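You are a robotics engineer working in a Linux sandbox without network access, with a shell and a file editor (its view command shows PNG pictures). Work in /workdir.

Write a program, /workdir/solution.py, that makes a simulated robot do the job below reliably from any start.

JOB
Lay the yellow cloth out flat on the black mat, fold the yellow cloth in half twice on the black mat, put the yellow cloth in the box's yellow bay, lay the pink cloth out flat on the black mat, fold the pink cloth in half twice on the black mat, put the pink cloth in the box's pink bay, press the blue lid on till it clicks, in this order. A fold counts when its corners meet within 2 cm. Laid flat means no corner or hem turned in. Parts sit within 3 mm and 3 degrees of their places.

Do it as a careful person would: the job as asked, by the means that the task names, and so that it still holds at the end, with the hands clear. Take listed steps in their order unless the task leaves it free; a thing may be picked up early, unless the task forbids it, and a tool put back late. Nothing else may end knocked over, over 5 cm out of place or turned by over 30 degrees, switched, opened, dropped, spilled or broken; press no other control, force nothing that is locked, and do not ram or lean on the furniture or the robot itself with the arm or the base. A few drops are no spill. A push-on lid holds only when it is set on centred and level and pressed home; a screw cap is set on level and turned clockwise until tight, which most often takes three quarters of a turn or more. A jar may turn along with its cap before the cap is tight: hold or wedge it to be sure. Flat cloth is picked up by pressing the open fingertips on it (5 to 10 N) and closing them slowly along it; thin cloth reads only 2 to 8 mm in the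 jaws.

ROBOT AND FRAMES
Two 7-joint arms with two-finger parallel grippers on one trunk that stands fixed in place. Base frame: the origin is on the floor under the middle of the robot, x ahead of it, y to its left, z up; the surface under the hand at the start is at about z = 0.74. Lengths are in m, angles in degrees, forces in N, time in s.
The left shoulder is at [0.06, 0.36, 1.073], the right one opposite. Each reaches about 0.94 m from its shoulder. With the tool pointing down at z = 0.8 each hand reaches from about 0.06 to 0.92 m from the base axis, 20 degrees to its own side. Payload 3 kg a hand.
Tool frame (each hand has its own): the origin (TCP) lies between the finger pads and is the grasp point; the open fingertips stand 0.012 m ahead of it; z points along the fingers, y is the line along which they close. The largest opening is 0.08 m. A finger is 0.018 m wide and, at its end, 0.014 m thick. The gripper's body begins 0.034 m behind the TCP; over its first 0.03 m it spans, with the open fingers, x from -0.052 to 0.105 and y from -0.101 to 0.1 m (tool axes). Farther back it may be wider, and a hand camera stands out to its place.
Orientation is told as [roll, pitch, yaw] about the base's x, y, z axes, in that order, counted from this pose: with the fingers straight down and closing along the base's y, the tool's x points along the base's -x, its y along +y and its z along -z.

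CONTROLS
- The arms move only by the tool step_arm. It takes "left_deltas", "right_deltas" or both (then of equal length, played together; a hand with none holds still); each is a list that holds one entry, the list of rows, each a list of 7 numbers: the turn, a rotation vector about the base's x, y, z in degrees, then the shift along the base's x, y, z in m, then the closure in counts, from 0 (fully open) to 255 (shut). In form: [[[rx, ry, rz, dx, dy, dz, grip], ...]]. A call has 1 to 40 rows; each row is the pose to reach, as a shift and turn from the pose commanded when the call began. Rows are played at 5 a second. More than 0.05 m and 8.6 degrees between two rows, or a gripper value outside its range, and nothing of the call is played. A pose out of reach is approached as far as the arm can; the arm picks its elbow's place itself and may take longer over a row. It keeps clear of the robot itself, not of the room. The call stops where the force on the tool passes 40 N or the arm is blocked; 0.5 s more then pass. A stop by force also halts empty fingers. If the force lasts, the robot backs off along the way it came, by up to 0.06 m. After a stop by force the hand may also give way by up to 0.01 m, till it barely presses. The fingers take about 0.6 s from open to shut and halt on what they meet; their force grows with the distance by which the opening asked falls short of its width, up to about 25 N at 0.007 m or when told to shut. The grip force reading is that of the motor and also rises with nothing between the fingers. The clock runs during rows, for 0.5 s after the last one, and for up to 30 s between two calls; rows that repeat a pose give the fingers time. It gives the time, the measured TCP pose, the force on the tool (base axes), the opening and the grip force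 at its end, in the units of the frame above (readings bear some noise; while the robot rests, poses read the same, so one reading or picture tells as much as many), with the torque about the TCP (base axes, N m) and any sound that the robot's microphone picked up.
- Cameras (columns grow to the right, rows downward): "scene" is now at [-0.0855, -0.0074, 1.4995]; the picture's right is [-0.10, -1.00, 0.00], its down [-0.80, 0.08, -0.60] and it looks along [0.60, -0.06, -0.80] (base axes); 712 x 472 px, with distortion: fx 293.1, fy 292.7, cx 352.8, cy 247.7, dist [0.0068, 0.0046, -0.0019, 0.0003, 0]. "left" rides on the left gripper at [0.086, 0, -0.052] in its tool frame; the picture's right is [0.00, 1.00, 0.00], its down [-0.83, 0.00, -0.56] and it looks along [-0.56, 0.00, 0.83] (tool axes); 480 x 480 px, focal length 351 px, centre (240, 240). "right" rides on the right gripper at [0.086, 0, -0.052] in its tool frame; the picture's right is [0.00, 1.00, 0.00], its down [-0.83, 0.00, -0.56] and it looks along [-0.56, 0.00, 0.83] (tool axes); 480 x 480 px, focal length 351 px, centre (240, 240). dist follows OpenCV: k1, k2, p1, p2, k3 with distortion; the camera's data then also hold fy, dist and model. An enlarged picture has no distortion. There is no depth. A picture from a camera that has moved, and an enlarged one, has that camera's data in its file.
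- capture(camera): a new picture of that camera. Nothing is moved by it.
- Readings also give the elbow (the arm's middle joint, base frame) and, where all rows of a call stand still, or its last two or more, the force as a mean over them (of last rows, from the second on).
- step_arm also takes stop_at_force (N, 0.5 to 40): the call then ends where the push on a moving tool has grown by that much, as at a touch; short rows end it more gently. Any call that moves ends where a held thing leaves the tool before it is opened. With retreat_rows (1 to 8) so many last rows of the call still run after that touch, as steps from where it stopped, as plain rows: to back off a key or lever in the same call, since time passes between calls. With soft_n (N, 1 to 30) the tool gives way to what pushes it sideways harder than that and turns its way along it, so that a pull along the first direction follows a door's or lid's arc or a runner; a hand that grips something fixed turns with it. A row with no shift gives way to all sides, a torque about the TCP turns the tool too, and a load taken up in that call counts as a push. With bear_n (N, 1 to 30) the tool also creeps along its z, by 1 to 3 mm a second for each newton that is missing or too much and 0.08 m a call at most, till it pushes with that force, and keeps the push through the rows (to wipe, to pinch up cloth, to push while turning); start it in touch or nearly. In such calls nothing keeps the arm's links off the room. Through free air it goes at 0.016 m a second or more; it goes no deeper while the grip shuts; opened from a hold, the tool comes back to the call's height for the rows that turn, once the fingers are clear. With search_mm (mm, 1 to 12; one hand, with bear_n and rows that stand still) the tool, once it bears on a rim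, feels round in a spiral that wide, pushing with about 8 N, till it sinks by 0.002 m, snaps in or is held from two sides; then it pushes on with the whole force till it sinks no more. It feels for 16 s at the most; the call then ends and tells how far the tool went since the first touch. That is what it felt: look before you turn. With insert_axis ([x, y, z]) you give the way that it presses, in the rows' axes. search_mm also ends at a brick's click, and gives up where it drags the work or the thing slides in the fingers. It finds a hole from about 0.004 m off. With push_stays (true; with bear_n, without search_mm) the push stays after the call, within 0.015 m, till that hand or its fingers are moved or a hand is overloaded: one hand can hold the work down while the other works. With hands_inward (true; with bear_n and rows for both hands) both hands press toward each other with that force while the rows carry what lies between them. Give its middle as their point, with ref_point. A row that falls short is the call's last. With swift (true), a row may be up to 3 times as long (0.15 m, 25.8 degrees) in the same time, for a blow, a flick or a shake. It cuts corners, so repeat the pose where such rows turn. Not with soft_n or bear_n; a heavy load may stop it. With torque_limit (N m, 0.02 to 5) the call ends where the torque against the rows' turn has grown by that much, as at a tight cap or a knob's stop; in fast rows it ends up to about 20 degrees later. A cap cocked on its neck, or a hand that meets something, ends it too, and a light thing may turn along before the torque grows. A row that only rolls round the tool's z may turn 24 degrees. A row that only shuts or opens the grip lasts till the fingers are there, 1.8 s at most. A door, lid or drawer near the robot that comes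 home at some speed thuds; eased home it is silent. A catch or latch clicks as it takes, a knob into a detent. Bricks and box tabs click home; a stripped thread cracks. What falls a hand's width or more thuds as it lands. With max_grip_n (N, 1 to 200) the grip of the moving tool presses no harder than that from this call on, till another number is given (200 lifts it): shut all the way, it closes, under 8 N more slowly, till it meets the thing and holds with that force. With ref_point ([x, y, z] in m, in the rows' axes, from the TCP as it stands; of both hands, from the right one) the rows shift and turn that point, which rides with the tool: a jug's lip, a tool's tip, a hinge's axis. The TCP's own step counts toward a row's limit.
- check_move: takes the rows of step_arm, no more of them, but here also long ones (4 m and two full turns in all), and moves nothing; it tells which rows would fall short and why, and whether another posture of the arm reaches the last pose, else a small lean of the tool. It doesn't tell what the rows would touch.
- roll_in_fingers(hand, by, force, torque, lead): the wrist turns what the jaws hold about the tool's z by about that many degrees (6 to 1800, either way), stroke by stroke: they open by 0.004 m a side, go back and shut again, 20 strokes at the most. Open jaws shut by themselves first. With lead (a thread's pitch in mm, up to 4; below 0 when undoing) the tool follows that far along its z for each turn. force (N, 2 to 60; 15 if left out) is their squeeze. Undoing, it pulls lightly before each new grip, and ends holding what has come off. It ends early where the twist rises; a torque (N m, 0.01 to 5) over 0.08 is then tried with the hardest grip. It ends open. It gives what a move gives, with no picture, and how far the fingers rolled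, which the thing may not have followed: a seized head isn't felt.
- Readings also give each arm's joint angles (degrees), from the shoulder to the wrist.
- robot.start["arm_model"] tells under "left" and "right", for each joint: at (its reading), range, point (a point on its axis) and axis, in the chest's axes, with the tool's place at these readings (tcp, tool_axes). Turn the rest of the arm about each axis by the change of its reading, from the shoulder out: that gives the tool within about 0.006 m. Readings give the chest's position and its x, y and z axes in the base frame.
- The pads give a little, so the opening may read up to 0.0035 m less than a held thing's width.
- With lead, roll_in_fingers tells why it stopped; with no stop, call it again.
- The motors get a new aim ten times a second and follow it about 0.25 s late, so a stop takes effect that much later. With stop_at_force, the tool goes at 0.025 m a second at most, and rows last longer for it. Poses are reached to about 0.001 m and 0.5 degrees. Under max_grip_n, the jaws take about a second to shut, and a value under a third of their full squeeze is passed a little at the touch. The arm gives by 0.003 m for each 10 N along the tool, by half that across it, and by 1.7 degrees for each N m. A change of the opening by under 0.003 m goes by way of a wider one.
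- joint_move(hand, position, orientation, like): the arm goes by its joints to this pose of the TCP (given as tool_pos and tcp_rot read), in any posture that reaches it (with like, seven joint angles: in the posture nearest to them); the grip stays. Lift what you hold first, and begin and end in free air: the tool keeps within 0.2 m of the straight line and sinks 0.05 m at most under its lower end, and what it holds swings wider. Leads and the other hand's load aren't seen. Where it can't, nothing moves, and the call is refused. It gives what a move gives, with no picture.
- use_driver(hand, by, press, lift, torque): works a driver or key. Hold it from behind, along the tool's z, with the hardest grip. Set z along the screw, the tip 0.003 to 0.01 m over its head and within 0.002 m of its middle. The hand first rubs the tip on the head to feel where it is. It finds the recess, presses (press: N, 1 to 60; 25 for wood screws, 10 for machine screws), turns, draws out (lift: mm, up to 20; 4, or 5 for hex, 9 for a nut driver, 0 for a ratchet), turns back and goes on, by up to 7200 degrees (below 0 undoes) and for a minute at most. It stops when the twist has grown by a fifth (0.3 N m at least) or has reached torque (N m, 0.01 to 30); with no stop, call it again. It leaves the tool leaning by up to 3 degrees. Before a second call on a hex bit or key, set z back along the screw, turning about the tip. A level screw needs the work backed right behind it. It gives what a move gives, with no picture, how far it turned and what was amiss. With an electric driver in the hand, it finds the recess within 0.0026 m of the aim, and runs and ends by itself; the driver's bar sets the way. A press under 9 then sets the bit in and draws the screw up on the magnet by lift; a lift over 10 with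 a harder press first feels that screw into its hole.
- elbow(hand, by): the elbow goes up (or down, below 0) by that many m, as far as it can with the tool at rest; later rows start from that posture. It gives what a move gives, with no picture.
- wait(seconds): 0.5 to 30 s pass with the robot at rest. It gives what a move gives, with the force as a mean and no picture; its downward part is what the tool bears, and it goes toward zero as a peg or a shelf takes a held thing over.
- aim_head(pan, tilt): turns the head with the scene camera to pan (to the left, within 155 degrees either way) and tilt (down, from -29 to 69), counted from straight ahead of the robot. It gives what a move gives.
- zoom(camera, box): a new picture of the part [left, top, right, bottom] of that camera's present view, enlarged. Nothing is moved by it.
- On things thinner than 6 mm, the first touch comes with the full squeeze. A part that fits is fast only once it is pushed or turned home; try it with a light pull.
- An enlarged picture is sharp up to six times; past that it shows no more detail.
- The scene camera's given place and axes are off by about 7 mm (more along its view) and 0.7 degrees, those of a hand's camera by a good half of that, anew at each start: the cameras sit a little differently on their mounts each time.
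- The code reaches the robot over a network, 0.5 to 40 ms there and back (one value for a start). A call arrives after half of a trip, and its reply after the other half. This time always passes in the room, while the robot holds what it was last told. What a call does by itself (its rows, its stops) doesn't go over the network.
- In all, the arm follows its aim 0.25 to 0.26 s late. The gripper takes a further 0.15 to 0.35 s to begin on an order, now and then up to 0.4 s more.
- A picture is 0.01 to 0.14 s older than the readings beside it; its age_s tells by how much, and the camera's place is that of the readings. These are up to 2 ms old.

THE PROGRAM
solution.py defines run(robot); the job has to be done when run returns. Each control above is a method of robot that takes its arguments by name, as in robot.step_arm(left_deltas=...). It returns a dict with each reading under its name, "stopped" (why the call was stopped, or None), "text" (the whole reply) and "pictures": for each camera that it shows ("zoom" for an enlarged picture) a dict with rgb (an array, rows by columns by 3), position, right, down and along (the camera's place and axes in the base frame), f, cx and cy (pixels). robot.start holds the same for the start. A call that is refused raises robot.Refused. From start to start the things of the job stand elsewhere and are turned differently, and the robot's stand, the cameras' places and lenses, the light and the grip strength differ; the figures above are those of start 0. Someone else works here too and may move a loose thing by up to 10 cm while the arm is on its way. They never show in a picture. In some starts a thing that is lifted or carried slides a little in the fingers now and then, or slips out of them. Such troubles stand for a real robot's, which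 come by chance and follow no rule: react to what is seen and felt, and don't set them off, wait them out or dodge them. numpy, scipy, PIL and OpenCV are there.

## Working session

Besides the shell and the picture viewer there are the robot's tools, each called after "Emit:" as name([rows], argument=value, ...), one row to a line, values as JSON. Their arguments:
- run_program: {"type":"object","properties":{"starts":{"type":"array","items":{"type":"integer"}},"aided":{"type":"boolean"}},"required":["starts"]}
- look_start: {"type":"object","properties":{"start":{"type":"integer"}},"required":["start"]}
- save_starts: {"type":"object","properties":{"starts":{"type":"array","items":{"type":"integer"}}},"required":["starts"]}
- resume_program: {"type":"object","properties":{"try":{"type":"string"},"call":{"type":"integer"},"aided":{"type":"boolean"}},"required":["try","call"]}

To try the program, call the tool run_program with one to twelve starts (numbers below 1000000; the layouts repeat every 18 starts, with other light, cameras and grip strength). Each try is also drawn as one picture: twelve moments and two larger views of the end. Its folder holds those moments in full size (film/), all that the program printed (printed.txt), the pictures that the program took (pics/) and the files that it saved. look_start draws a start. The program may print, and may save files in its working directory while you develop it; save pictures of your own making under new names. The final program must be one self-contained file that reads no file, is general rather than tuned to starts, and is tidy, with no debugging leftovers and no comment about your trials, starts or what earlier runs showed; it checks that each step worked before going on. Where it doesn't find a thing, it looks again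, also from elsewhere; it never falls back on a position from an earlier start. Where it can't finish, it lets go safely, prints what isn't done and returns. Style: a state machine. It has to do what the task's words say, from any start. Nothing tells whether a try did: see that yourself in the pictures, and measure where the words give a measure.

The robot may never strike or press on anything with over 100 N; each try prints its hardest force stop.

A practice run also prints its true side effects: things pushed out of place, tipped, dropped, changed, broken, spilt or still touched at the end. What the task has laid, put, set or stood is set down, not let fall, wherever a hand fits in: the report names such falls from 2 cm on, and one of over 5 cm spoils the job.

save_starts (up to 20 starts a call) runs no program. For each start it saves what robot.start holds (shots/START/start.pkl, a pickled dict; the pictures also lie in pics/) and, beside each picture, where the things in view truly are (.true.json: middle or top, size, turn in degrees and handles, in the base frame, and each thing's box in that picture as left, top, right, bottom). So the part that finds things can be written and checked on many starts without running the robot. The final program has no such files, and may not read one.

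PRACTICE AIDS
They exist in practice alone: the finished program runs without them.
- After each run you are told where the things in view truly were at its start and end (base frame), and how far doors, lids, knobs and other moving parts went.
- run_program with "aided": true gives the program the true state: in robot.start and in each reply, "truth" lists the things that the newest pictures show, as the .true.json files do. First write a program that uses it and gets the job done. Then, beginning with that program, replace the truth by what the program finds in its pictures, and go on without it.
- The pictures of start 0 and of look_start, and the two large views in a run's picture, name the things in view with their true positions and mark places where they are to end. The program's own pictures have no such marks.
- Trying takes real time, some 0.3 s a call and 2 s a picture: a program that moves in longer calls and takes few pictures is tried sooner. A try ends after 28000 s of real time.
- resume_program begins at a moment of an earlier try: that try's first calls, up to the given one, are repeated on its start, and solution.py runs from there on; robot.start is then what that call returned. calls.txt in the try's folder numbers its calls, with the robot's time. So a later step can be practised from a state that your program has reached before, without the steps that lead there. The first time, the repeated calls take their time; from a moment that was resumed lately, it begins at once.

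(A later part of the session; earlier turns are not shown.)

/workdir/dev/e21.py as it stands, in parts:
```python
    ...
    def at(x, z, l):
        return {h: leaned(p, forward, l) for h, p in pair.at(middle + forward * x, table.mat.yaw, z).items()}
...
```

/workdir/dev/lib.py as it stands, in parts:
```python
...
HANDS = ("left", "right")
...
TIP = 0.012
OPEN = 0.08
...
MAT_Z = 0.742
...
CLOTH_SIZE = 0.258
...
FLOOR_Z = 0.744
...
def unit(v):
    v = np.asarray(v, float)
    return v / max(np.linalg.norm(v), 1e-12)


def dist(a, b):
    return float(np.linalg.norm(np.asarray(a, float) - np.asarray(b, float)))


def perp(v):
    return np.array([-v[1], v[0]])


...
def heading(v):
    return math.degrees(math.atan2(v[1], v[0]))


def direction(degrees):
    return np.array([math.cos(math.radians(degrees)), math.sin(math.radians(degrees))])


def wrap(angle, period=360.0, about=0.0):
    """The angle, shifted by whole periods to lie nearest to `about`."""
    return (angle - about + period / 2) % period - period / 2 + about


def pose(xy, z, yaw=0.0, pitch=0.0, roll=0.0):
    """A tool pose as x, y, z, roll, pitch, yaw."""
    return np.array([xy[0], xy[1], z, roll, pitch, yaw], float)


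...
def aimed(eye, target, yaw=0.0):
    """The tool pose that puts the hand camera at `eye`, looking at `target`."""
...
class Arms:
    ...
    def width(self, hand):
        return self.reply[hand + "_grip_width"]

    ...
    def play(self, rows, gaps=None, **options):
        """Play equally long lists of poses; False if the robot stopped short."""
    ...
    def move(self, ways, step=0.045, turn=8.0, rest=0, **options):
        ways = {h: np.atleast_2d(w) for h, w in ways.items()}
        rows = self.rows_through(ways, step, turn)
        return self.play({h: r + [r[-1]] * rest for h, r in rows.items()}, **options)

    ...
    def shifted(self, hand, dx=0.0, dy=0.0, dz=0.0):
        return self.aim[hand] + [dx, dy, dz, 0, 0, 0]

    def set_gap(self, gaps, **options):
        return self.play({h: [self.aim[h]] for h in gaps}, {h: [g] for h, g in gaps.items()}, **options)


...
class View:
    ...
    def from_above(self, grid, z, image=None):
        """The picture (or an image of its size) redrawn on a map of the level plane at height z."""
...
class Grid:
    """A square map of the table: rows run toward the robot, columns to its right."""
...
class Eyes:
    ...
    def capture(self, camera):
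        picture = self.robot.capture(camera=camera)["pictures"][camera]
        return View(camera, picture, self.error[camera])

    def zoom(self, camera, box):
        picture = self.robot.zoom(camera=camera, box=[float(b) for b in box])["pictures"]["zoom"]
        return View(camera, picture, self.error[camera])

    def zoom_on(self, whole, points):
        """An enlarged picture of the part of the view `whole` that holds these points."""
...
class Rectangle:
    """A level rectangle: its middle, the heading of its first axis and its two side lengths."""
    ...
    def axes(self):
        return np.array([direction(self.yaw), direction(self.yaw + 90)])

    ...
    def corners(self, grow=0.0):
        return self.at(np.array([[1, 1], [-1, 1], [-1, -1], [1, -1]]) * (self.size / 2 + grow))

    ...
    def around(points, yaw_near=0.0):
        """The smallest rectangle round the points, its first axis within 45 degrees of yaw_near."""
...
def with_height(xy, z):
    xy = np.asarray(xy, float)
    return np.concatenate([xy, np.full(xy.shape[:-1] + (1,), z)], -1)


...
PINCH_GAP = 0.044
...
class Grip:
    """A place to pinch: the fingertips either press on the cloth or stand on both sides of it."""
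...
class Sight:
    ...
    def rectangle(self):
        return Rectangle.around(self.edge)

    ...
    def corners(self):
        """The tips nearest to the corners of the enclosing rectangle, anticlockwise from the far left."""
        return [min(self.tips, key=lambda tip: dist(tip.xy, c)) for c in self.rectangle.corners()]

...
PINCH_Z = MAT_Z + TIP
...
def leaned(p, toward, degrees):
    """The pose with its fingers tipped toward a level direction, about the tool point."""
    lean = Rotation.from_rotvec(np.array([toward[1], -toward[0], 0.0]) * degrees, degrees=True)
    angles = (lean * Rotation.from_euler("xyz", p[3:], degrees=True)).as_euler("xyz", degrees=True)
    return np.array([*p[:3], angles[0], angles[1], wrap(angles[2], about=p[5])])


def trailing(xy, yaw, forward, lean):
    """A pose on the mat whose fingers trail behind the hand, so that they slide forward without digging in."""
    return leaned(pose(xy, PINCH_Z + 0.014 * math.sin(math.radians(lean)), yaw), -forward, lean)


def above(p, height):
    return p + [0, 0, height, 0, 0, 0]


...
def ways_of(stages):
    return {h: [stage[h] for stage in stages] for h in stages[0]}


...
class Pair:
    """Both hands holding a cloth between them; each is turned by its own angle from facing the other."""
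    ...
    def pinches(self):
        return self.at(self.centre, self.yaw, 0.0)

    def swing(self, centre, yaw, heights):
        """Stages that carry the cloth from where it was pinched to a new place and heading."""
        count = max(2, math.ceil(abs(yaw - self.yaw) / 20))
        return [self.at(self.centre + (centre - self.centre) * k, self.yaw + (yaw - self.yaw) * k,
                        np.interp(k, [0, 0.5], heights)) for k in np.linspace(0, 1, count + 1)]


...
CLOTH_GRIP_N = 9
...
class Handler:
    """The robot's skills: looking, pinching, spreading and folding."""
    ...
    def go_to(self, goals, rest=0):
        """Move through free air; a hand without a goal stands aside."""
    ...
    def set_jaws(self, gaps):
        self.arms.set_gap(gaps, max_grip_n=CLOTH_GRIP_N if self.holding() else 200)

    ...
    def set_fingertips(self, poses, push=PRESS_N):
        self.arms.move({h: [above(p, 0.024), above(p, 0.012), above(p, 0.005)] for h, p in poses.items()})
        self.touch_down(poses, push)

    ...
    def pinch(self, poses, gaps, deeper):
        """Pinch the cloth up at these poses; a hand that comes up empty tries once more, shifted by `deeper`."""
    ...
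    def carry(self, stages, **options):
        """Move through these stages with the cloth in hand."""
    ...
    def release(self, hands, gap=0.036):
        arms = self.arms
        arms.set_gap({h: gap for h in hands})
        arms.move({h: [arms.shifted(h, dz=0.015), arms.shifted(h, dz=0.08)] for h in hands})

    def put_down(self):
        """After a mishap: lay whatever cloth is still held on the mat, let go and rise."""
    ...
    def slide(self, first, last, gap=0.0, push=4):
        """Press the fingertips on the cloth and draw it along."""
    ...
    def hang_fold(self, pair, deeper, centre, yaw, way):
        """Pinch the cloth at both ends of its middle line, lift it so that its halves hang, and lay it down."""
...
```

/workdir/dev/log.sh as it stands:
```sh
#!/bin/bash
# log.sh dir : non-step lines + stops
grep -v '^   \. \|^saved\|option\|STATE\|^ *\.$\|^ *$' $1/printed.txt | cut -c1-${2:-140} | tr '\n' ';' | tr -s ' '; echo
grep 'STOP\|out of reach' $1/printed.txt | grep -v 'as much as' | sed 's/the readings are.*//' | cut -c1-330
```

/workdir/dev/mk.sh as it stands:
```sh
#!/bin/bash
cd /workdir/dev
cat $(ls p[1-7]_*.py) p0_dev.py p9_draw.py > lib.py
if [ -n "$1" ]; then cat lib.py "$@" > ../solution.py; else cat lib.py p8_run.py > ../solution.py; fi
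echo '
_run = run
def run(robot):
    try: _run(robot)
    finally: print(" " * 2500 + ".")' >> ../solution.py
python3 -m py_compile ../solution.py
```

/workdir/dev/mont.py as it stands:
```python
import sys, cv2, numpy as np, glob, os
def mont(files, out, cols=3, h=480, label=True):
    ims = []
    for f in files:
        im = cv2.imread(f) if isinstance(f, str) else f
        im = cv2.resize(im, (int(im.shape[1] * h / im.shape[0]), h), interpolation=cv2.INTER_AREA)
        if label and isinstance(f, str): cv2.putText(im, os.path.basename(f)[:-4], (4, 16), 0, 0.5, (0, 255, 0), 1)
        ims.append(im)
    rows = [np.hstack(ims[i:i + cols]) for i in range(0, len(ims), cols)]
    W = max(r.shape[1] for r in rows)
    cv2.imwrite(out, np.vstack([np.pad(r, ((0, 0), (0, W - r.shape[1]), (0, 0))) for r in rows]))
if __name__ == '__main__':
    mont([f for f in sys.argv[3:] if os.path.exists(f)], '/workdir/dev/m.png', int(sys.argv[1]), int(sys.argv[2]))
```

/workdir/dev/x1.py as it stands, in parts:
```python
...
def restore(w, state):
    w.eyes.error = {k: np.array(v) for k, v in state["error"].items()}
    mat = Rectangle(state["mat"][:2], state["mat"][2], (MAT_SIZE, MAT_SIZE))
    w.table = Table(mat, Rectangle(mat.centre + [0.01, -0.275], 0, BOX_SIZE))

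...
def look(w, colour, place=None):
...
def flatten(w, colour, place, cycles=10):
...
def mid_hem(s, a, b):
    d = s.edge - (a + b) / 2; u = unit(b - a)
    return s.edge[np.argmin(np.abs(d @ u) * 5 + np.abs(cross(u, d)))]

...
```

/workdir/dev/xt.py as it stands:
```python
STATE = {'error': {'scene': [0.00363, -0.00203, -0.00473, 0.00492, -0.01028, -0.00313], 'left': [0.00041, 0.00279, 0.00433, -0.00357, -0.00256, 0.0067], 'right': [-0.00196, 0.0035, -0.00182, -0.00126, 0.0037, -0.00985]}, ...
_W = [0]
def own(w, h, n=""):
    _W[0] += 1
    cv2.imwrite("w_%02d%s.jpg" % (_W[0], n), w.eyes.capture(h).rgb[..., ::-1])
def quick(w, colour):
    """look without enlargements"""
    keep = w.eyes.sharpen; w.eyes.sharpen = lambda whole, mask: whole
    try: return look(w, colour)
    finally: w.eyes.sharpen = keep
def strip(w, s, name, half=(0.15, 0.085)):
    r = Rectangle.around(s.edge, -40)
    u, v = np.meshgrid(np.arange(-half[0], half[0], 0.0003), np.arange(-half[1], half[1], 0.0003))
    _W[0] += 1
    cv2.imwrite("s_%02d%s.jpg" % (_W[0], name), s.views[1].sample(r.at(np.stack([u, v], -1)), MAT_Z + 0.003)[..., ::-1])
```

View /workdir/dev/m.png

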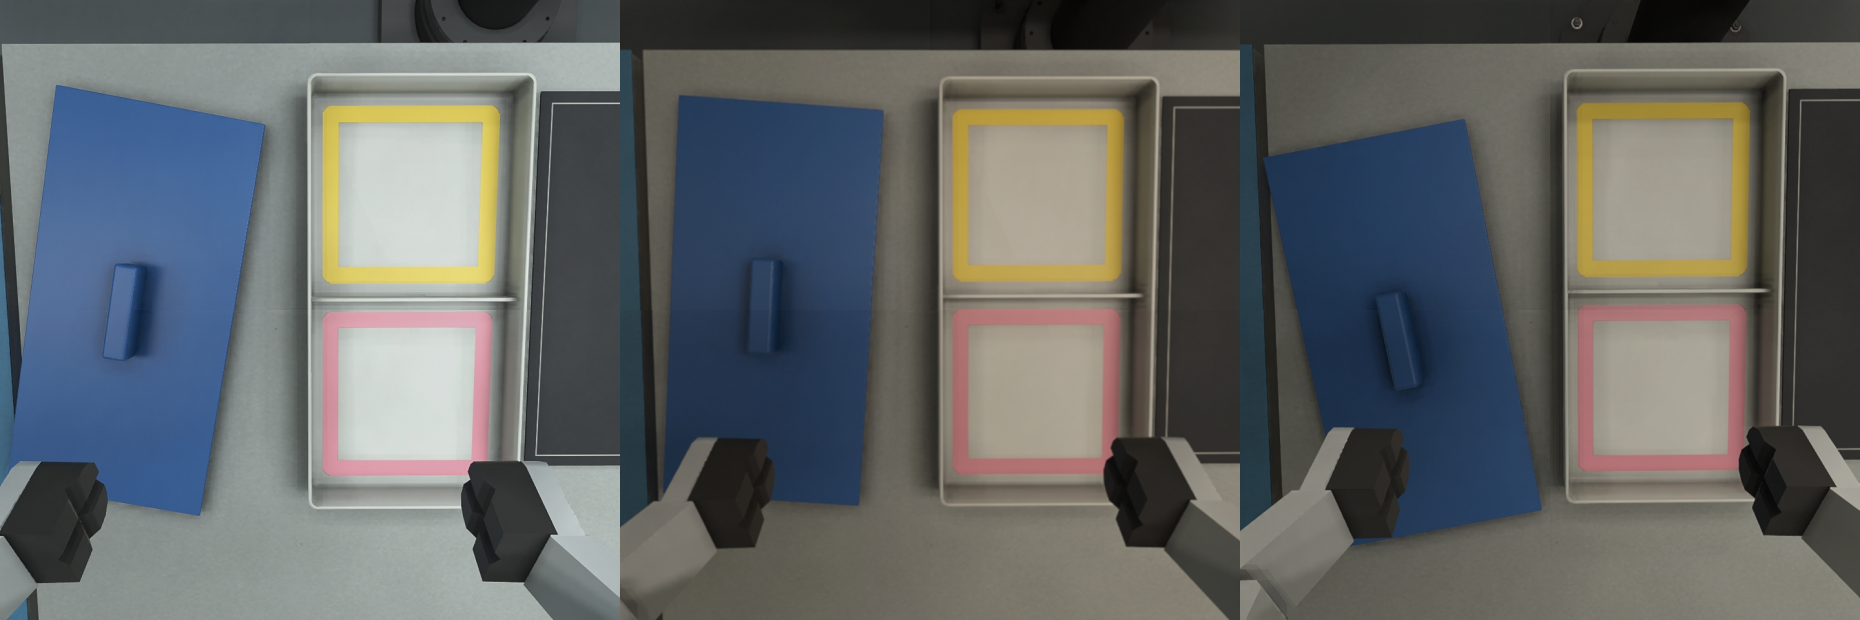

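```bash
cd /workdir/dev; mv e21.py e22.py e23.py old/; cat > x2.py <<'E'

def fold1(w, s, bias=0.005):
    cs = [t.xy for t in s.corners]
    l, r = mid_hem(s, cs[0], cs[1]), mid_hem(s, cs[2], cs[3]); u = unit(l - r); near = perp(u) * bias
    pair = Pair({"left": Grip(l - u * 0.012 + near), "right": Grip(r + u * 0.012 + near)})
    w.hang_fold(pair, {"left": -u * 0.004, "right": u * 0.004}, w.table.mat.centre, 50, 1)

def middle_ends(s):
    r = Rectangle.around(s.edge, -40); cs = [min(s.tips, key=lambda t: dist(t.xy, c)).xy for c in r.corners()]
    return mid_hem(s, cs[0], cs[1]), mid_hem(s, cs[2], cs[3])

def fold2(w, s, bias=0.0):
    spine, hem = middle_ends(s); u = unit(spine - hem); near = perp(u) * bias
    pair = Pair({"left": Grip(spine - u * 0.012 + near), "right": Grip(hem + u * 0.008 + near)}, lean=15)
    print("span", pair.span, pair.yaw, "width", dist(spine, hem))
    w.hang_fold(pair, {"left": -u * 0.003, "right": u * 0.002}, w.table.mat.centre, 0, -1)

def near_view(w, name, target, z=0.76, half=0.1):
    _W[0] += 1
    v = w.eyes.zoom_on(w.scene, with_height(Rectangle(target, 0, (2 * half, 2 * half)).corners(), z))
    cv2.imwrite("s_%02d%s.jpg" % (_W[0], name), v.rgb[..., ::-1])

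def scoop(w, edge, out, yaw, reach=0.025, clear=0.005, roll=3.0, push=6, steps=6):
    arms = w.arms; gap = reach + clear; h = "right"
    p = leaned(pose(edge - out * (reach - clear) / 2, PINCH_Z + 0.004, yaw), -out, roll)
    w.set_jaws({h: gap}); w.go_to({h: above(p, 0.07)}); w.set_fingertips({h: p}, push)
    gaps = np.linspace(gap, 0, steps + 1)[1:]; start = arms.aim[h].copy()
    for _ in range(3):
        left = [g for g in gaps if g < arms.width(h) - 0.002] or [0.0]
        if arms.play({h: [start + [*(-out * (gap - g) / 2), 0, 0, 0, 0] for g in left]}, {h: left}, bear_n=push, max_grip_n=2 * CLOTH_GRIP_N): break
    arms.play({h: [arms.aim[h]] * 2})
    print("scooped", arms.width(h))

def stow(w, s, bay, reach=0.025):
    arms = w.arms; h = "right"; r = s.rectangle; out = -r.axes[0]
    edge = mid_hem(s, *r.corners()[1:3]); depth = r.size[0]
    scoop(w, edge, out, r.yaw + 90, reach)
    own(w, h, "scoop")
    go = np.array([-1.0, 0.0]); yaw = 90
    hang = depth - reach; floor = FLOOR_Z + TIP
    w.carry([{h: arms.shifted(h, *(-out * 0.025), 0.05)}, {h: arms.shifted(h, *(-out * 0.045), hang + 0.07)}], step=0.03)
    start = bay - go * 0.06
    w.carry([{h: pose(start, floor + hang + 0.06, yaw)}], rest=3)
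    near_view(w, "hang", start, 0.82, 0.13)
    end = bay + go * (depth / 2 - reach)
    w.carry([{h: pose(start, floor + hang + 0.002, yaw)}, {h: pose((start + end) / 2, floor + hang / 2, yaw)}], step=0.02)
    near_view(w, "half", bay, 0.78, 0.13)
    w.carry([{h: pose(end, floor + 0.012, yaw)}], step=0.015)
    near_view(w, "down", bay, 0.78, 0.13)
    arms.set_gap({h: 0.022})
    arms.move({h: [arms.shifted(h, *(go * 0.005), 0.012), arms.shifted(h, *(go * 0.012), 0.04), arms.shifted(h, *(go * 0.012), 0.08)]})
    arms.gap[h] = OPEN
    w.go_to({h: aimed([bay[0] - 0.02, bay[1] - 0.03, 1.0], [*bay, MAT_Z])}, rest=2)
    whole = w.eyes.capture(h); v = w.eyes.zoom_on(whole, with_height(Rectangle(bay, 0, (0.19, 0.19)).corners(), 0.76))
    _W[0] += 1; cv2.imwrite("s_%02din.jpg" % _W[0], v.from_above(Grid(bay, 0.1, 0.0003), 0.75)[..., ::-1])

def square(w, s, name):
    _W[0] += 1; cv2.imwrite("s_%02d%s.jpg" % (_W[0], name), s.views[1].from_above(Grid(s.centre, 0.1, 0.0003), MAT_Z + 0.004)[..., ::-1])
E
cat > e25.py <<'E'

def run(robot):
    w = Handler(robot); restore(w, STATE); arms = w.arms
    w.scene = w.eyes.capture("scene")
    s = flatten(w, "pink", None)
    fold1(w, s); s = look(w, "pink"); strip(w, s, "a")
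    try: fold2(w, s)
    except Mishap as e: print("MISHAP", e); w.put_down()
    s = look(w, "pink"); square(w, s, "c")
    stow(w, s, w.table.box.at([0.0875, 0]))
E
./mk.sh x1.py xt.py x2.py e25.py
```

```text
(no output)
```

Emit:
resume_program(try="024_start1", call=121)

```text
start 1: the program ran to its end; ended at 350 s after 181 calls; force stops 0; side effects: none; picture: runs/031_start1/film.png
truly, at the start (base frame, m): yellow cloth middle [0.449, 0.402, 0.761]; black mat top [0.545, 0.07, 0.742], turned -90.0 degrees; box's yellow bay top [0.467, -0.205, 0.744], turned -90.0 degrees; pink cloth middle [0.72, 0.404, 0.755]; box's pink bay top [0.642, -0.205, 0.744], turned -90.0 degrees; blue lid middle [0.555, -0.412, 0.757], turned -93.0 degrees; grey wipe box middle [0.555, -0.205, 0.76], turned -90.0 degrees; folded work t-shirt middle [0.575, 0.728, 0.769], turned -89.0 degrees; folded work t-shirt middle [0.571, 0.718, 0.749], turned -91.0 degrees
truly, at the end (base frame, m): yellow cloth middle [0.449, 0.402, 0.761]; black mat top [0.545, 0.07, 0.742], turned -90.0 degrees; box's yellow bay top [0.467, -0.205, 0.744], turned -90.0 degrees; pink cloth middle [0.643, -0.201, 0.76]; box's pink bay top [0.642, -0.205, 0.744], turned -90.0 degrees; blue lid middle [0.555, -0.412, 0.757], turned -93.0 degrees; grey wipe box middle [0.555, -0.205, 0.76], turned -90.0 degrees; folded work t-shirt middle [0.575, 0.728, 0.769], turned -89.0 degrees; folded work t-shirt middle [0.571, 0.718, 0.749], turned -91.0 degrees; yellow knob middle [0.565, -0.615, 0.749], turned -160.0 degrees
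                                                                                                                                                                                                                                                                                                                                                                                                                                                                                                                                                                                                                                                                                                                                                                                                                                                                                                                                                                                                                                                                                                                                                                                                                                                                                                                                                                                                                                                                                                                                                                                                                                                                                                                                                                                                                                                                                                                                                                                                                                                                                                                                                                                                                                                                                                                                                                                                                                                                                                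                                                                                                  .
```

```bash
cd /workdir/dev; ./log.sh ../runs/031_start1; python3 mont.py 4 460 ../runs/031_start1/s_*.jpg ../runs/031_start1/w_*.jpg
```

```text
 area 0.0484 [0.226 0.253] 12 fill 0.844 [4, 41, 10, 3] [0.97, 0.02, 0.43, 0.97] t 162;CYCLE 0 slide; area 0.0548 [0.241 0.256] 4 fill 0.889 [1, 38, 13, 4] [0.91, 0.9, 0.47, 0.96] t 177; flaw stray 22.0 uneven 43.7 least 207.2 skew 27.3 off -20.8;CYCLE 1 slide; area 0.0601 [0.254 0.256] 0 fill 0.924 [2, 26, 9, 5] [0.94, 0.96, 0.19, 0.97] t 192; flaw stray 15.7 uneven 31.2 least 221.4 skew 16.6 off -3.7;CYCLE 2 slide; area 0.0622 [0.253 0.256] -2 fill 0.962 [2, 13, 3, 6] [0.96, 0.96, 0.35, 0.97] t 206; flaw stray 5.8 uneven 12.5 least 240.0 skew 11.6 off 14.7;CYCLE 3 spread;widths [0.0026, 0.0027];lifted [0.0026, 0.0026];span 0.2356; area 0.0538 [0.221 0.256] 0 fill 0.952 [3, 12, 5, 9] [0.89, 0.96, 0.37, 0.15] t 236; flaw stray 4.7 uneven 39.9 least 208.4 skew 12.4 off -17.2;CYCLE 4 slide; area 0.0634 [0.258 0.256] -1 fill 0.957 [4, 10, 4, 5] [0.96, 0.96, 0.78, 0.97] t 252; flaw stray 10.0 uneven 11.1 least 242.1 skew 6.5 off -24.6;CYCLE 5 slide; area 0.065 [0.258 0.257] 1 fill 0.978 [3, 6, 3, 4] [0.96, 0.96, 0.88, 0.96] t 266; flaw stray 2.5 uneven 4.6 least 249.6 skew 4.0 off -16.4;FLAT 6;widths [0.0028, 0.0029];lifted [0.0028, 0.0029]; area 0.0321 [0.259 0.127] -39 fill 0.977 [2, 3, 4, 3] [0.94, 0.94, 0.53, 0.67] t 294;span 0.10521655432837317 -39.85856975068543 width 0.12521655432837314;widths [0.0023, 0.0112];widths+ [0.0023, 0.0108];lifted [0.0023, 0.0108]; area 0.0193 [0.152 0.17 ] -2 fill 0.747 [27, 43, 2, 29] [0.0, 0.05, 0.11, 0.6] t 325;scooped 0.0042;
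```

View /workdir/dev/m.png

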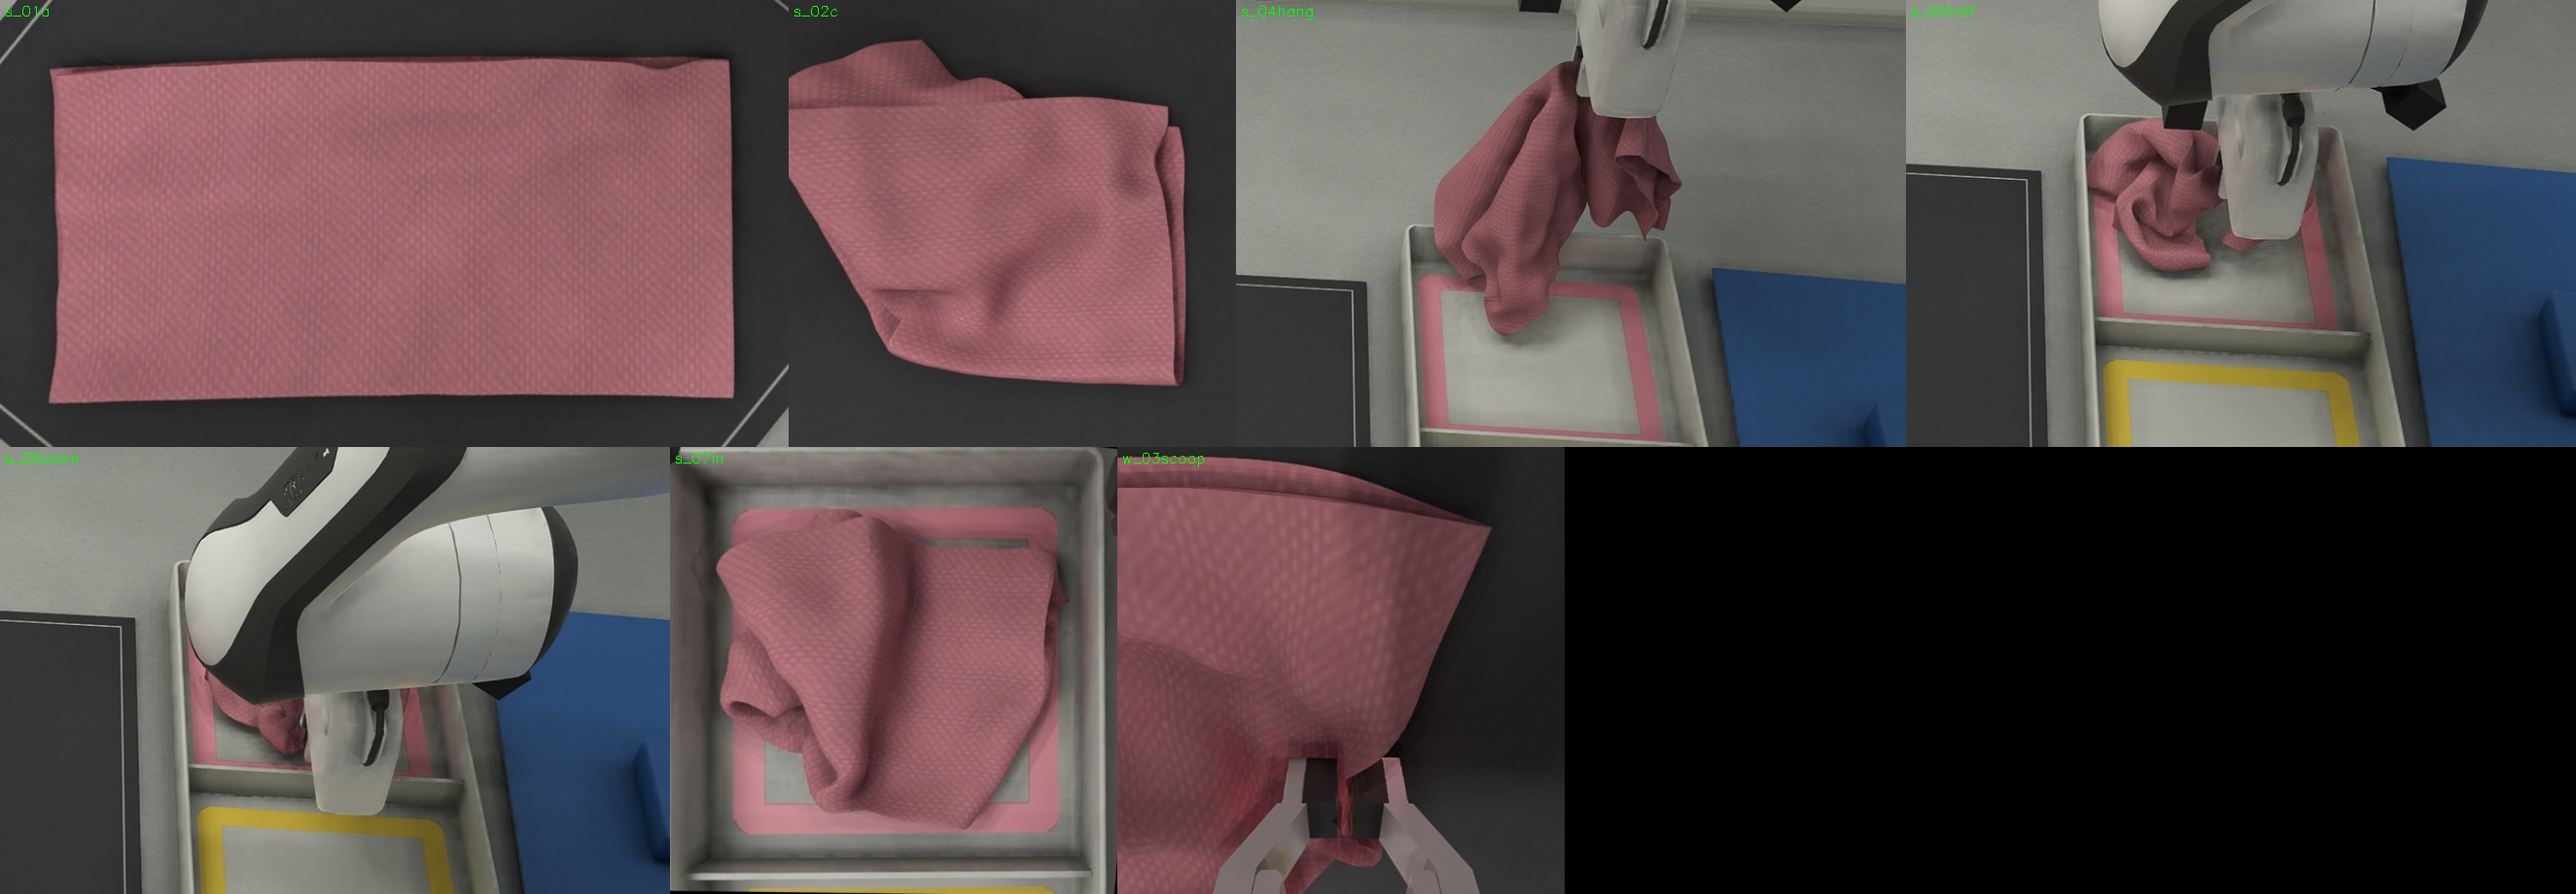

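```bash
cd /workdir/dev; grep -n "capture" ../runs/031_start1/calls.txt | tail -12; grep -n "" ../runs/031_start1/calls.txt | sed -n '225,262p' | cut -c1-120
```

```text
197:197 235.8 s capture
202:202 236.0 s capture
215:215 252.3 s capture
220:220 252.5 s capture
232:232 266.3 s capture
237:237 266.6 s capture
254:254 293.8 s capture
259:259 294.0 s capture
278:278 325.4 s capture
281:281 325.6 s capture
290:290 336.3 s capture
301:301 350.1 s capture
225:225 256.9 s step_arm
226:226 259.0 s step_arm
227:227 260.1 s step_arm
228:228 261.2 s step_arm
229:229 262.7 s step_arm
230:230 264.0 s step_arm
231:231 266.3 s step_arm
232:232 266.3 s capture
233:233 266.4 s zoom
234:234 266.5 s zoom
235:235 266.5 s zoom
236:236 266.6 s zoom
237:237 266.6 s capture
238:238 266.7 s zoom
239:239 266.7 s zoom
240:240 266.8 s zoom
241:241 266.8 s zoom
242:242 270.9 s step_arm
243:243 272.9 s step_arm
244:244 274.2 s step_arm
245:245 275.3 s step_arm
246:246 279.9 s step_arm
247:247 281.0 s step_arm
248:248 282.6 s step_arm
249:249 285.6 s step_arm
250:250 288.1 s step_arm
251:251 289.2 s step_arm
252:252 290.4 s step_arm
253:253 293.8 s step_arm
254:254 293.8 s capture
255:255 293.9 s zoom
256:256 293.9 s zoom
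257:257 293.9 s zoom
258:258 294.0 s zoom
259:259 294.0 s capture
260:260 294.1 s zoom
261:261 294.1 s zoom
262:262 294.2 s zoom
```

```bash
cd /workdir/dev; cat >> x2.py <<'E'

def notch(w, s, depth):
    spine, hem = middle_ends(s); u = unit(spine - hem)
    yaw = wrap(heading(u) - 90) + 90
    first = {"right": trailing(hem + u * 0.004, yaw, u, 10)}
    last = {"right": trailing(hem + u * (0.004 + depth), yaw, u, 10)}
    w.slide(first, last, gap=PINCH_GAP)

def fold2(w, s, inset=0.008, bias=0.0):
    arms = w.arms
    spine, hem = middle_ends(s); u = unit(spine - hem); near = perp(u) * bias
    pair = Pair({"left": Grip(spine - u * 0.012 + near), "right": Grip(hem + u * inset + near)}, lean=15)
    print("span", pair.span, pair.yaw, "width", dist(spine, hem))
    centre, yaw, way = w.table.mat.centre, 0, -1
    w.pinch(pair.pinches(), {h: PINCH_GAP for h in HANDS}, {"left": -u * 0.003, "right": u * 0.002})
    half = CLOTH_SIZE / 2; forward = way * direction(yaw)
    arms.go(pair.at(pair.centre, pair.yaw, 0.05), step=0.03, rest=2); own(w, "right", "peek")
    arms.go(pair.at(pair.centre, pair.yaw, half + 0.015), step=0.03)
    start = centre - forward * (half / 2 + 0.05)
    arms.go(ways_of(pair.swing(start, yaw, (half + 0.015,) * 2)[1:]), rest=3); own(w, "right", "hang")
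    way = [pair.at(start + (centre + forward * (half / 2 - 0.018) - start) * k, yaw, half + 0.015 + (0.005 - half) * k) for k in (0.5, 1)]
    arms.go(way[0], step=0.025); own(w, "right", "half")
    arms.go(ways_of([way[1], pair.at(centre + forward * (half / 2 - 0.006), yaw, 0.008)]), step=0.025); own(w, "right", "down")
    w.release(HANDS, 0.03)
E
cat > e25.py <<'E'

def run(robot):
    w = Handler(robot); restore(w, STATE); arms = w.arms
    w.scene = w.eyes.capture("scene")
    s = look(w, "pink"); strip(w, s, "a")
    if not 0.03 < s.area < 0.035: return
    notch(w, s, 0.010); s = look(w, "pink"); strip(w, s, "b")
    try: fold2(w, s)
    except Mishap as e: print("MISHAP", e); w.put_down()
    s = look(w, "pink"); square(w, s, "c")
    if s.rectangle.size.max() < 0.145: stow(w, s, w.table.box.at([0.0875, 0]))
E
./mk.sh x1.py xt.py x2.py e25.py
```

```text
(no output)
```

Emit:
resume_program(try="031_start1", call=253)

```text
start 1: the program ran to its end; ended at 342 s after 54 calls; force stops 0; side effects: none; picture: runs/032_start1/film.png
truly, at the start (base frame, m): yellow cloth middle [0.449, 0.402, 0.761]; black mat top [0.545, 0.07, 0.742], turned -90.0 degrees; box's yellow bay top [0.467, -0.205, 0.744], turned -90.0 degrees; pink cloth middle [0.72, 0.404, 0.755]; box's pink bay top [0.642, -0.205, 0.744], turned -90.0 degrees; blue lid middle [0.555, -0.412, 0.757], turned -93.0 degrees; grey wipe box middle [0.555, -0.205, 0.76], turned -90.0 degrees; folded work t-shirt middle [0.575, 0.728, 0.769], turned -89.0 degrees; folded work t-shirt middle [0.571, 0.718, 0.749], turned -91.0 degrees
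truly, at the end (base frame, m): yellow cloth middle [0.449, 0.402, 0.761]; black mat top [0.545, 0.07, 0.742], turned -90.0 degrees; box's yellow bay top [0.467, -0.205, 0.744], turned -90.0 degrees; pink cloth middle [0.553, 0.096, 0.751]; box's pink bay top [0.642, -0.205, 0.744], turned -90.0 degrees; blue lid middle [0.555, -0.412, 0.757], turned -93.0 degrees; grey wipe box middle [0.555, -0.205, 0.76], turned -90.0 degrees
                                                                                                                                                                                                                                                                                                                                                                                                                                                                                                                                                                                                                                                                                                                                                                                                                                                                                                                                                                                                                                                                                                                                                                                                                                                                                                                                                                                                                                                                                                                                                                                                                                                                                                                                                                                                                                                                                                                                                                                                                                            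                                                                                                                                                                                                                                                                                                                                                                                                                                                                                                                                                      .
```

```bash
cd /workdir/dev; cat > last.sh <<'E'
#!/bin/bash
# last.sh cols h : log + montage of numbered s_/w_ pictures of the newest run
d=$(ls -d ../runs/* | tail -1); echo $d; ./log.sh $d
python3 mont.py ${1:-5} ${2:-380} $(ls $d/[sw]_*.jpg | awk -F'/[sw]_' '{print $2, $0}' | sort | cut -d' ' -f2)
E
chmod +x last.sh; ./last.sh 4 400
```

```text
../runs/032_start1
 area 0.0321 [0.259 0.127] -39 fill 0.977 [2, 3, 5, 3] [0.95, 0.93, 0.63, 0.49] t 294; area 0.0324 [0.258 0.128] -39 fill 0.982 [2, 2, 3, 5] [0.94, 0.93, 0.37, 0.64] t 308;span 0.10611463732942517 -39.86581901525844 width 0.12611463732942516;widths [0.0032, 0.0114];widths+ [0.0031, 0.0097];lifted [0.0022, 0.0097]; area 0.0197 [0.163 0.168] -4 fill 0.718 [33, 44, 2, 38] [0.0, 0.17, 0.23, 0.38] t 341;
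```

View /workdir/dev/m.png

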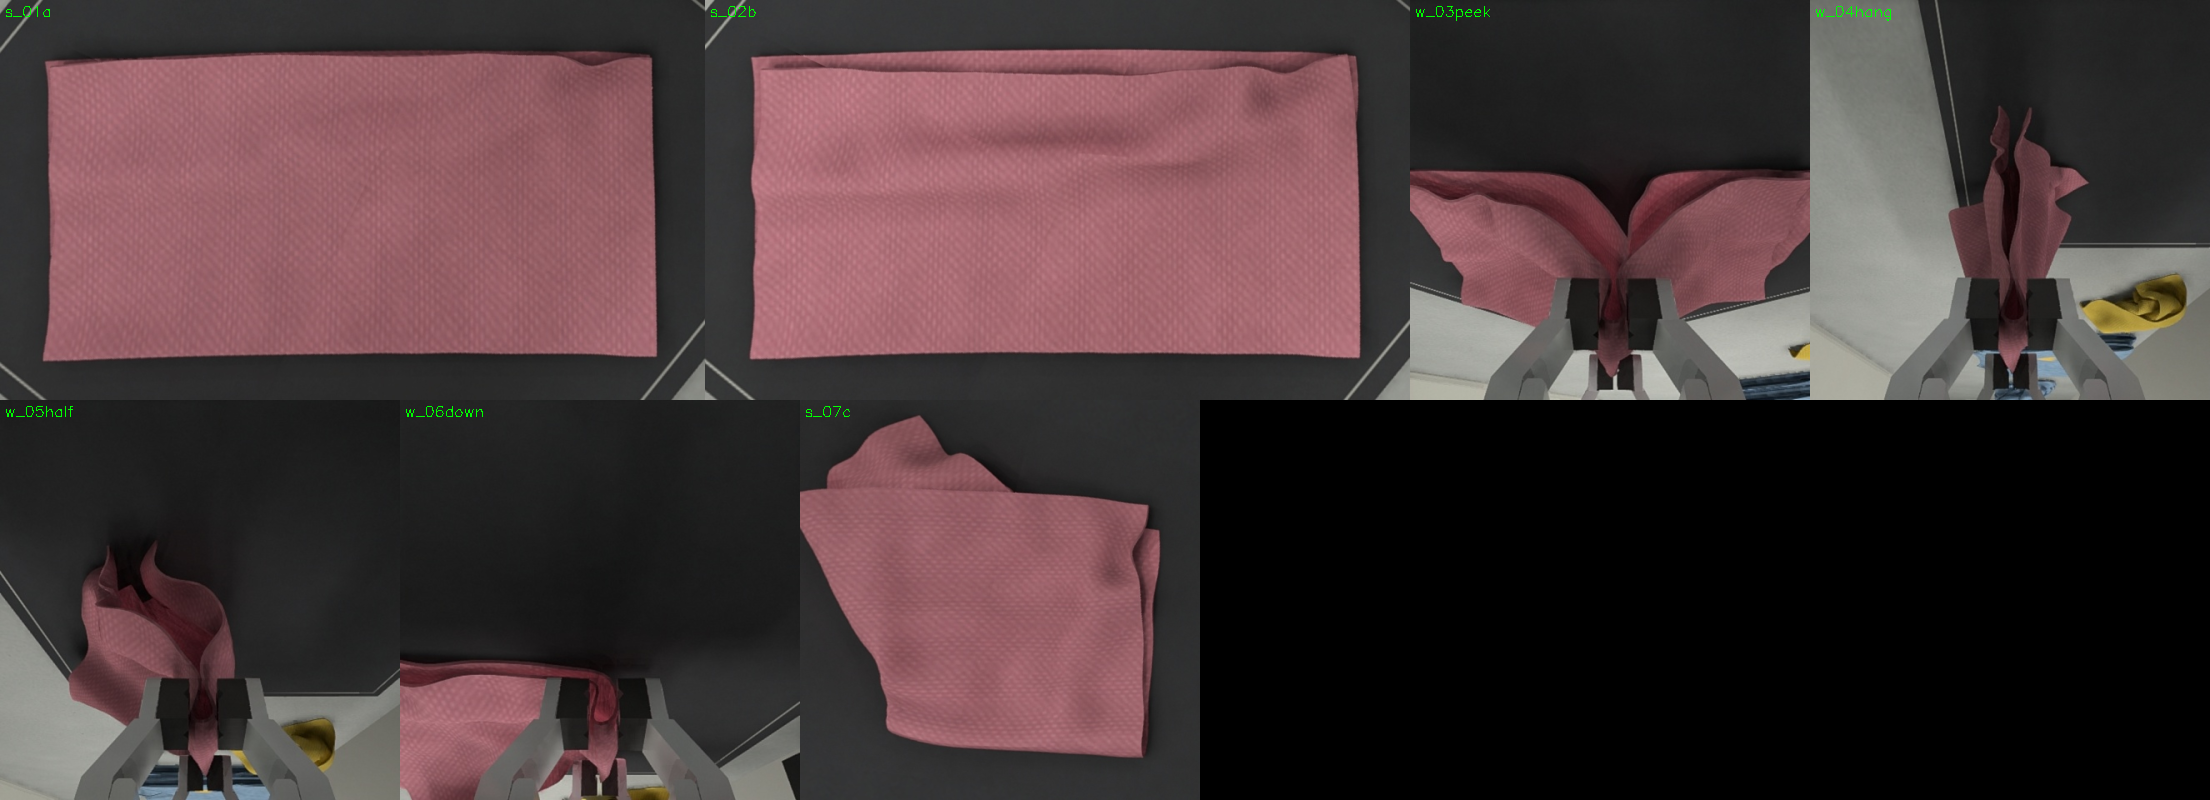

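```bash
cd /workdir/dev; for r in 028 029 030; do echo $r; grep -A2 "^span 0.1" ../runs/${r}_start1/printed.txt | head -1;  grep "^widths\|^lifted" ../runs/${r}_start1/printed.txt | tail -3; done; tail -32 ../runs/032_start1/printed.txt | cut -c1-200 | grep -v "^ *\.$" | head -28; python3 - <<'E'
import cv2
a=cv2.imread('../runs/032_start1/w_03peek.jpg')[200:480,100:380]; b=cv2.imread('../runs/032_start1/w_04hang.jpg')[200:480,100:380]
import glob
o=sorted(glob.glob('../runs/032_start1/o_*'))+sorted(glob.glob('../runs/031_start1/o_*'))
from mont import mont
mont([*o,a,b],'m.png',4,480)
E
```

```text
028
029
widths [0.0109, 0.0028]
widths+ [0.0103, 0.0028]
lifted [0.0103, 0.0028]
030
span 0.10750464486120985 -40.11837646767921
lifted [0.0027, 0.0024]
widths [0.0035, 0.0046]
lifted [0.0022, 0.0038]
   area 0.0321 [0.259 0.127] -39 fill 0.977 [2, 3, 5, 3] [0.95, 0.93, 0.63, 0.49] t 294
   . t=299.5 r145 L [0.564, 0.188, 1.034] [-25, 33, 0] F[0, 0, 0] w0.0802 g0 R [0.567, -0.046, 1.035] [25, 33, 0] F[-1, 1, 0] w0.0437 g0 {'max_grip_n': 200} 
   . t=301.6 r146 L [0.452, 0.476, 1.079] [0, 0, 0] F[1, 0, 0] w0.0802 g0 R [0.507, 0.029, 0.816] [0, 10, 50] F[-1, 0, 0] w0.0437 g0 {'swift': True} 
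   . t=302.7 r147 L [0.452, 0.476, 1.079] [0, 0, 0] F[0, -1, 0] w0.0802 g0 R [0.508, 0.028, 0.76] [0, 10, 50] F[-1, 0, 0] w0.0437 g0  
   . t=303.8 r149 L [0.452, 0.476, 1.079] [0, 0, 0] F[0, 0, 0] w0.0802 g0 R [0.508, 0.028, 0.758] [0, 10, 50] F[-1, 0, 4] w0.0437 g0 {'bear_n': 4} 
   . t=304.7 r150 L [0.452, 0.476, 1.079] [0, 0, 0] F[0, 0, 0] w0.0802 g0 R [0.515, 0.036, 0.758] [0, 10, 50] F[-1, -1, 4] w0.0437 g0 {'bear_n': 4} 
   . t=305.8 r151 L [0.452, 0.476, 1.079] [0, 0, 0] F[0, 0, 1] w0.0802 g0 R [0.516, 0.036, 0.825] [0, 10, 50] F[0, 0, 0] w0.0437 g0  
   . t=307.7 r152 L [0.572, 0.184, 1.035] [-24, 33, 0] F[0, 1, 0] w0.0802 g0 R [0.565, -0.047, 1.031] [25, 33, 0] F[-1, -1, 1] w0.0799 g0 {'swift': True} 
saved 02_sight real 157
   area 0.0324 [0.258 0.128] -39 fill 0.982 [2, 2, 3, 5] [0.94, 0.93, 0.37, 0.64] t 308
span 0.10611463732942517 -39.86581901525844 width 0.12611463732942516
   . t=313.3 r162 L [0.57, 0.185, 1.035] [-25, 33, 0] F[0, -1, 0] w0.0439 g0 R [0.565, -0.048, 1.031] [25, 33, 0] F[0, 0, 0] w0.0440 g0 {'max_grip_n': 200} 
   . t=316.1 r164 L [0.582, 0.113, 0.829] [0, -15, -130] F[0, -1, 0] w0.0439 g0 R [0.513, 0.033, 0.83] [0, -15, 50] F[0, 1, 0] w0.0440 g0 {'swift': True} 
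   . t=317.4 r165 L [0.58, 0.114, 0.761] [0, -15, -130] F[0, 0, 0] w0.0439 g0 R [0.512, 0.032, 0.758] [0, -15, 50] F[1, 0, 0] w0.0440 g0  
   . t=318.5 r167 L [0.58, 0.114, 0.758] [0, -15, -130] F[-1, 4, 6] w0.0439 g0 R [0.512, 0.032, 0.758] [0, -15, 50] F[1, -1, 4] w0.0440 g0 {'bear_n': 5} 
   . t=322.6 r175 L [0.58, 0.114, 0.758] [0, -15, -130] F[2, 0, 3] w0.0032 g6 R [0.513, 0.033, 0.758] [0, -15, 50] F[-1, -1, 5] w0.0114 g5 {'bear_n': 5, 'max_grip_n': 9} 
widths [0.0032, 0.0114]
   . t=324.7 r179 L [0.58, 0.114, 0.758] [0, -15, -130] F[1, 0, 5] w0.0031 g6 R [0.512, 0.032, 0.758] [0, -15, 50] F[0, 0, 1] w0.0097 g18 {'bear_n': 2, 'max_grip_n': 18} 
widths+ [0.0031, 0.0097]
   . t=326.4 r182 L [0.58, 0.114, 0.768] [0, -15, -130] F[0, 0, 0] w0.0022 g10 R [0.512, 0.032, 0.77] [0, -15, 50] F[0, 0, 0] w0.0097 g17  
lifted [0.0022, 0.0097]
   . t=327.7 r184 L [0.578, 0.114, 0.805] [0, -15, -130] F[-1, 1, 1] w0.0022 g9 R [0.513, 0.032, 0.806] [0, -15, 50] F[0, 0, 1] w0.0097 g17  
   . t=329.0 r188 L [0.578, 0.114, 0.899] [0, -15, -130] F[1, -1, -1] w0.0022 g9 R [0.511, 0.032, 0.901] [0, -15, 50] F[1, 0, -1] w0.0097 g17  
   . t=332.1 r193 L [0.658, 0.124, 0.898] [0, -15, -90] F[1, 0, 0] w0.0022 g9 R [0.658, 0.018, 0.9] [0, -15, 90] F[0, 0, 0] w0.0097 g17  
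   . t=333.6 r198 L [0.576, 0.124, 0.838] [0, -15, -90] F[0, 0, 0] w0.0022 g9 R [0.579, 0.018, 0.838] [0, -15, 90] F[1, -1, 0] w0.0097 g17  
   . t=335.4 r203 L [0.486, 0.123, 0.765] [0, -15, -90] F[0, 0, 9] w0.0026 g10 R [0.486, 0.016, 0.763] [0, -15, 90] F[0, 0, -1] w0.0097 g16  
   . t=337.4 r207 L [0.486, 0.123, 0.767] [0, -15, -90] F[-1, 0, 3] w0.0303 g0 R [0.486, 0.016, 0.763] [0, -15, 90] F[0, 0, 1] w0.0297 g0  
   . t=338.5 r209 L [0.486, 0.125, 0.843] [0, -15, -90] F[1, 0, 0] w0.0303 g0 R [0.487, 0.018, 0.843] [0, -15, 90] F[0, 0, -1] w0.0297 g0  
```

View /workdir/dev/m.png

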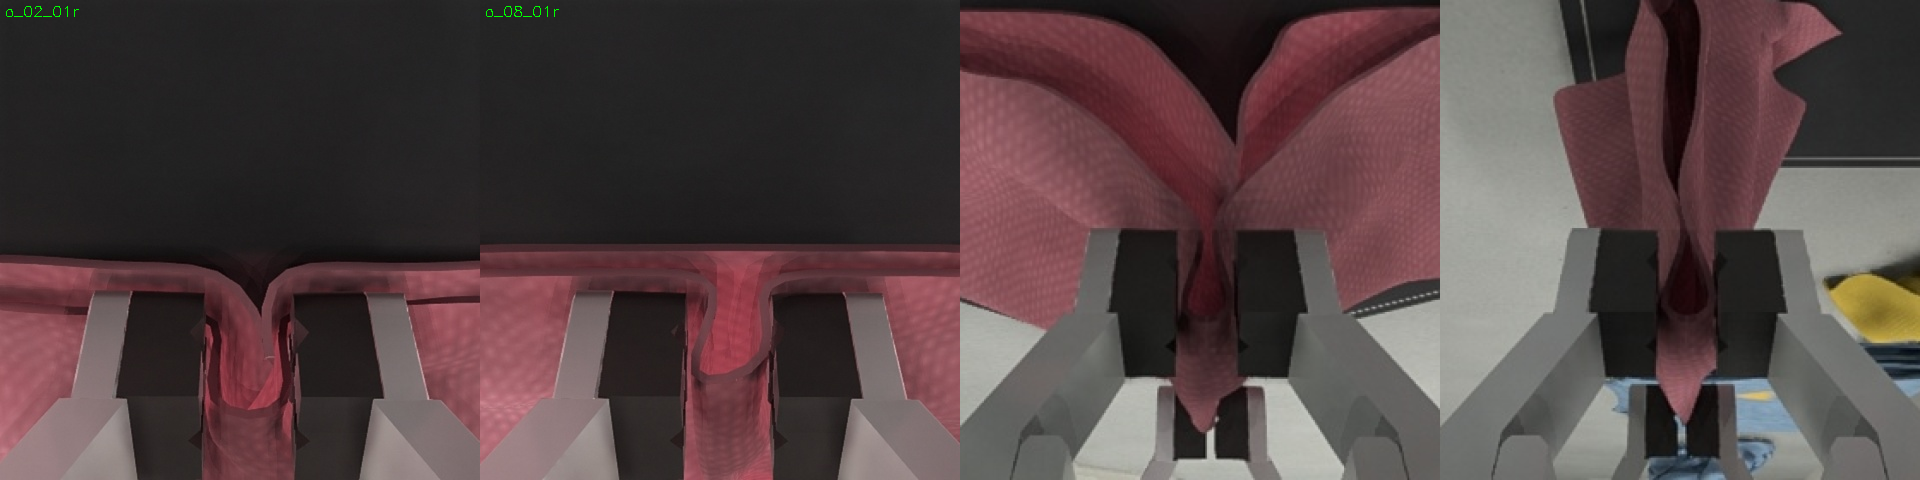

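```bash
cd /workdir/dev; cat > e26.py <<'E'

def run(robot):
    w = Handler(robot); restore(w, STATE); arms = w.arms; h = "right"
    s = look(w, "pink"); strip(w, s, "a")
    spine, hem = middle_ends(s); u = unit(spine - hem); first = True
    for gap, offs in ((0.044, (0, -3, -6, -9, 3, 6, 9)), (0.052, (0, -3, -6, 3, 6)), (0.034, (0, -3, -6, 3, 6))):
        for off in offs:
            pair = Pair({"left": Grip(spine - u * 0.012 + perp(u) * off / 1000), "right": Grip(hem + u * 0.012 + perp(u) * off / 1000)}, lean=15)
            p = pair.pinches()[h]
            w.set_jaws({h: gap})
            if first: w.go_to({h: above(p, 0.05)}); first = False
            w.set_fingertips({h: p})
            arms.play({h: [arms.aim[h]]}, {h: [0.0]}, bear_n=5, max_grip_n=9)
            print("P", gap, off, arms.width(h))
            _W[0] += 1; cv2.imwrite("w_%02d_%d_%d.jpg" % (_W[0], gap * 1000, off), w.eyes.zoom(h, [170, 260, 310, 400]).rgb[..., ::-1])
            arms.play({h: [arms.aim[h]] * 2}, {h: [gap] * 2}, bear_n=5)
            arms.move({h: arms.shifted(h, dz=0.02)})
    s = look(w, "pink"); strip(w, s, "b")
E
./mk.sh x1.py xt.py x2.py e26.py
```

```text
(no output)
```

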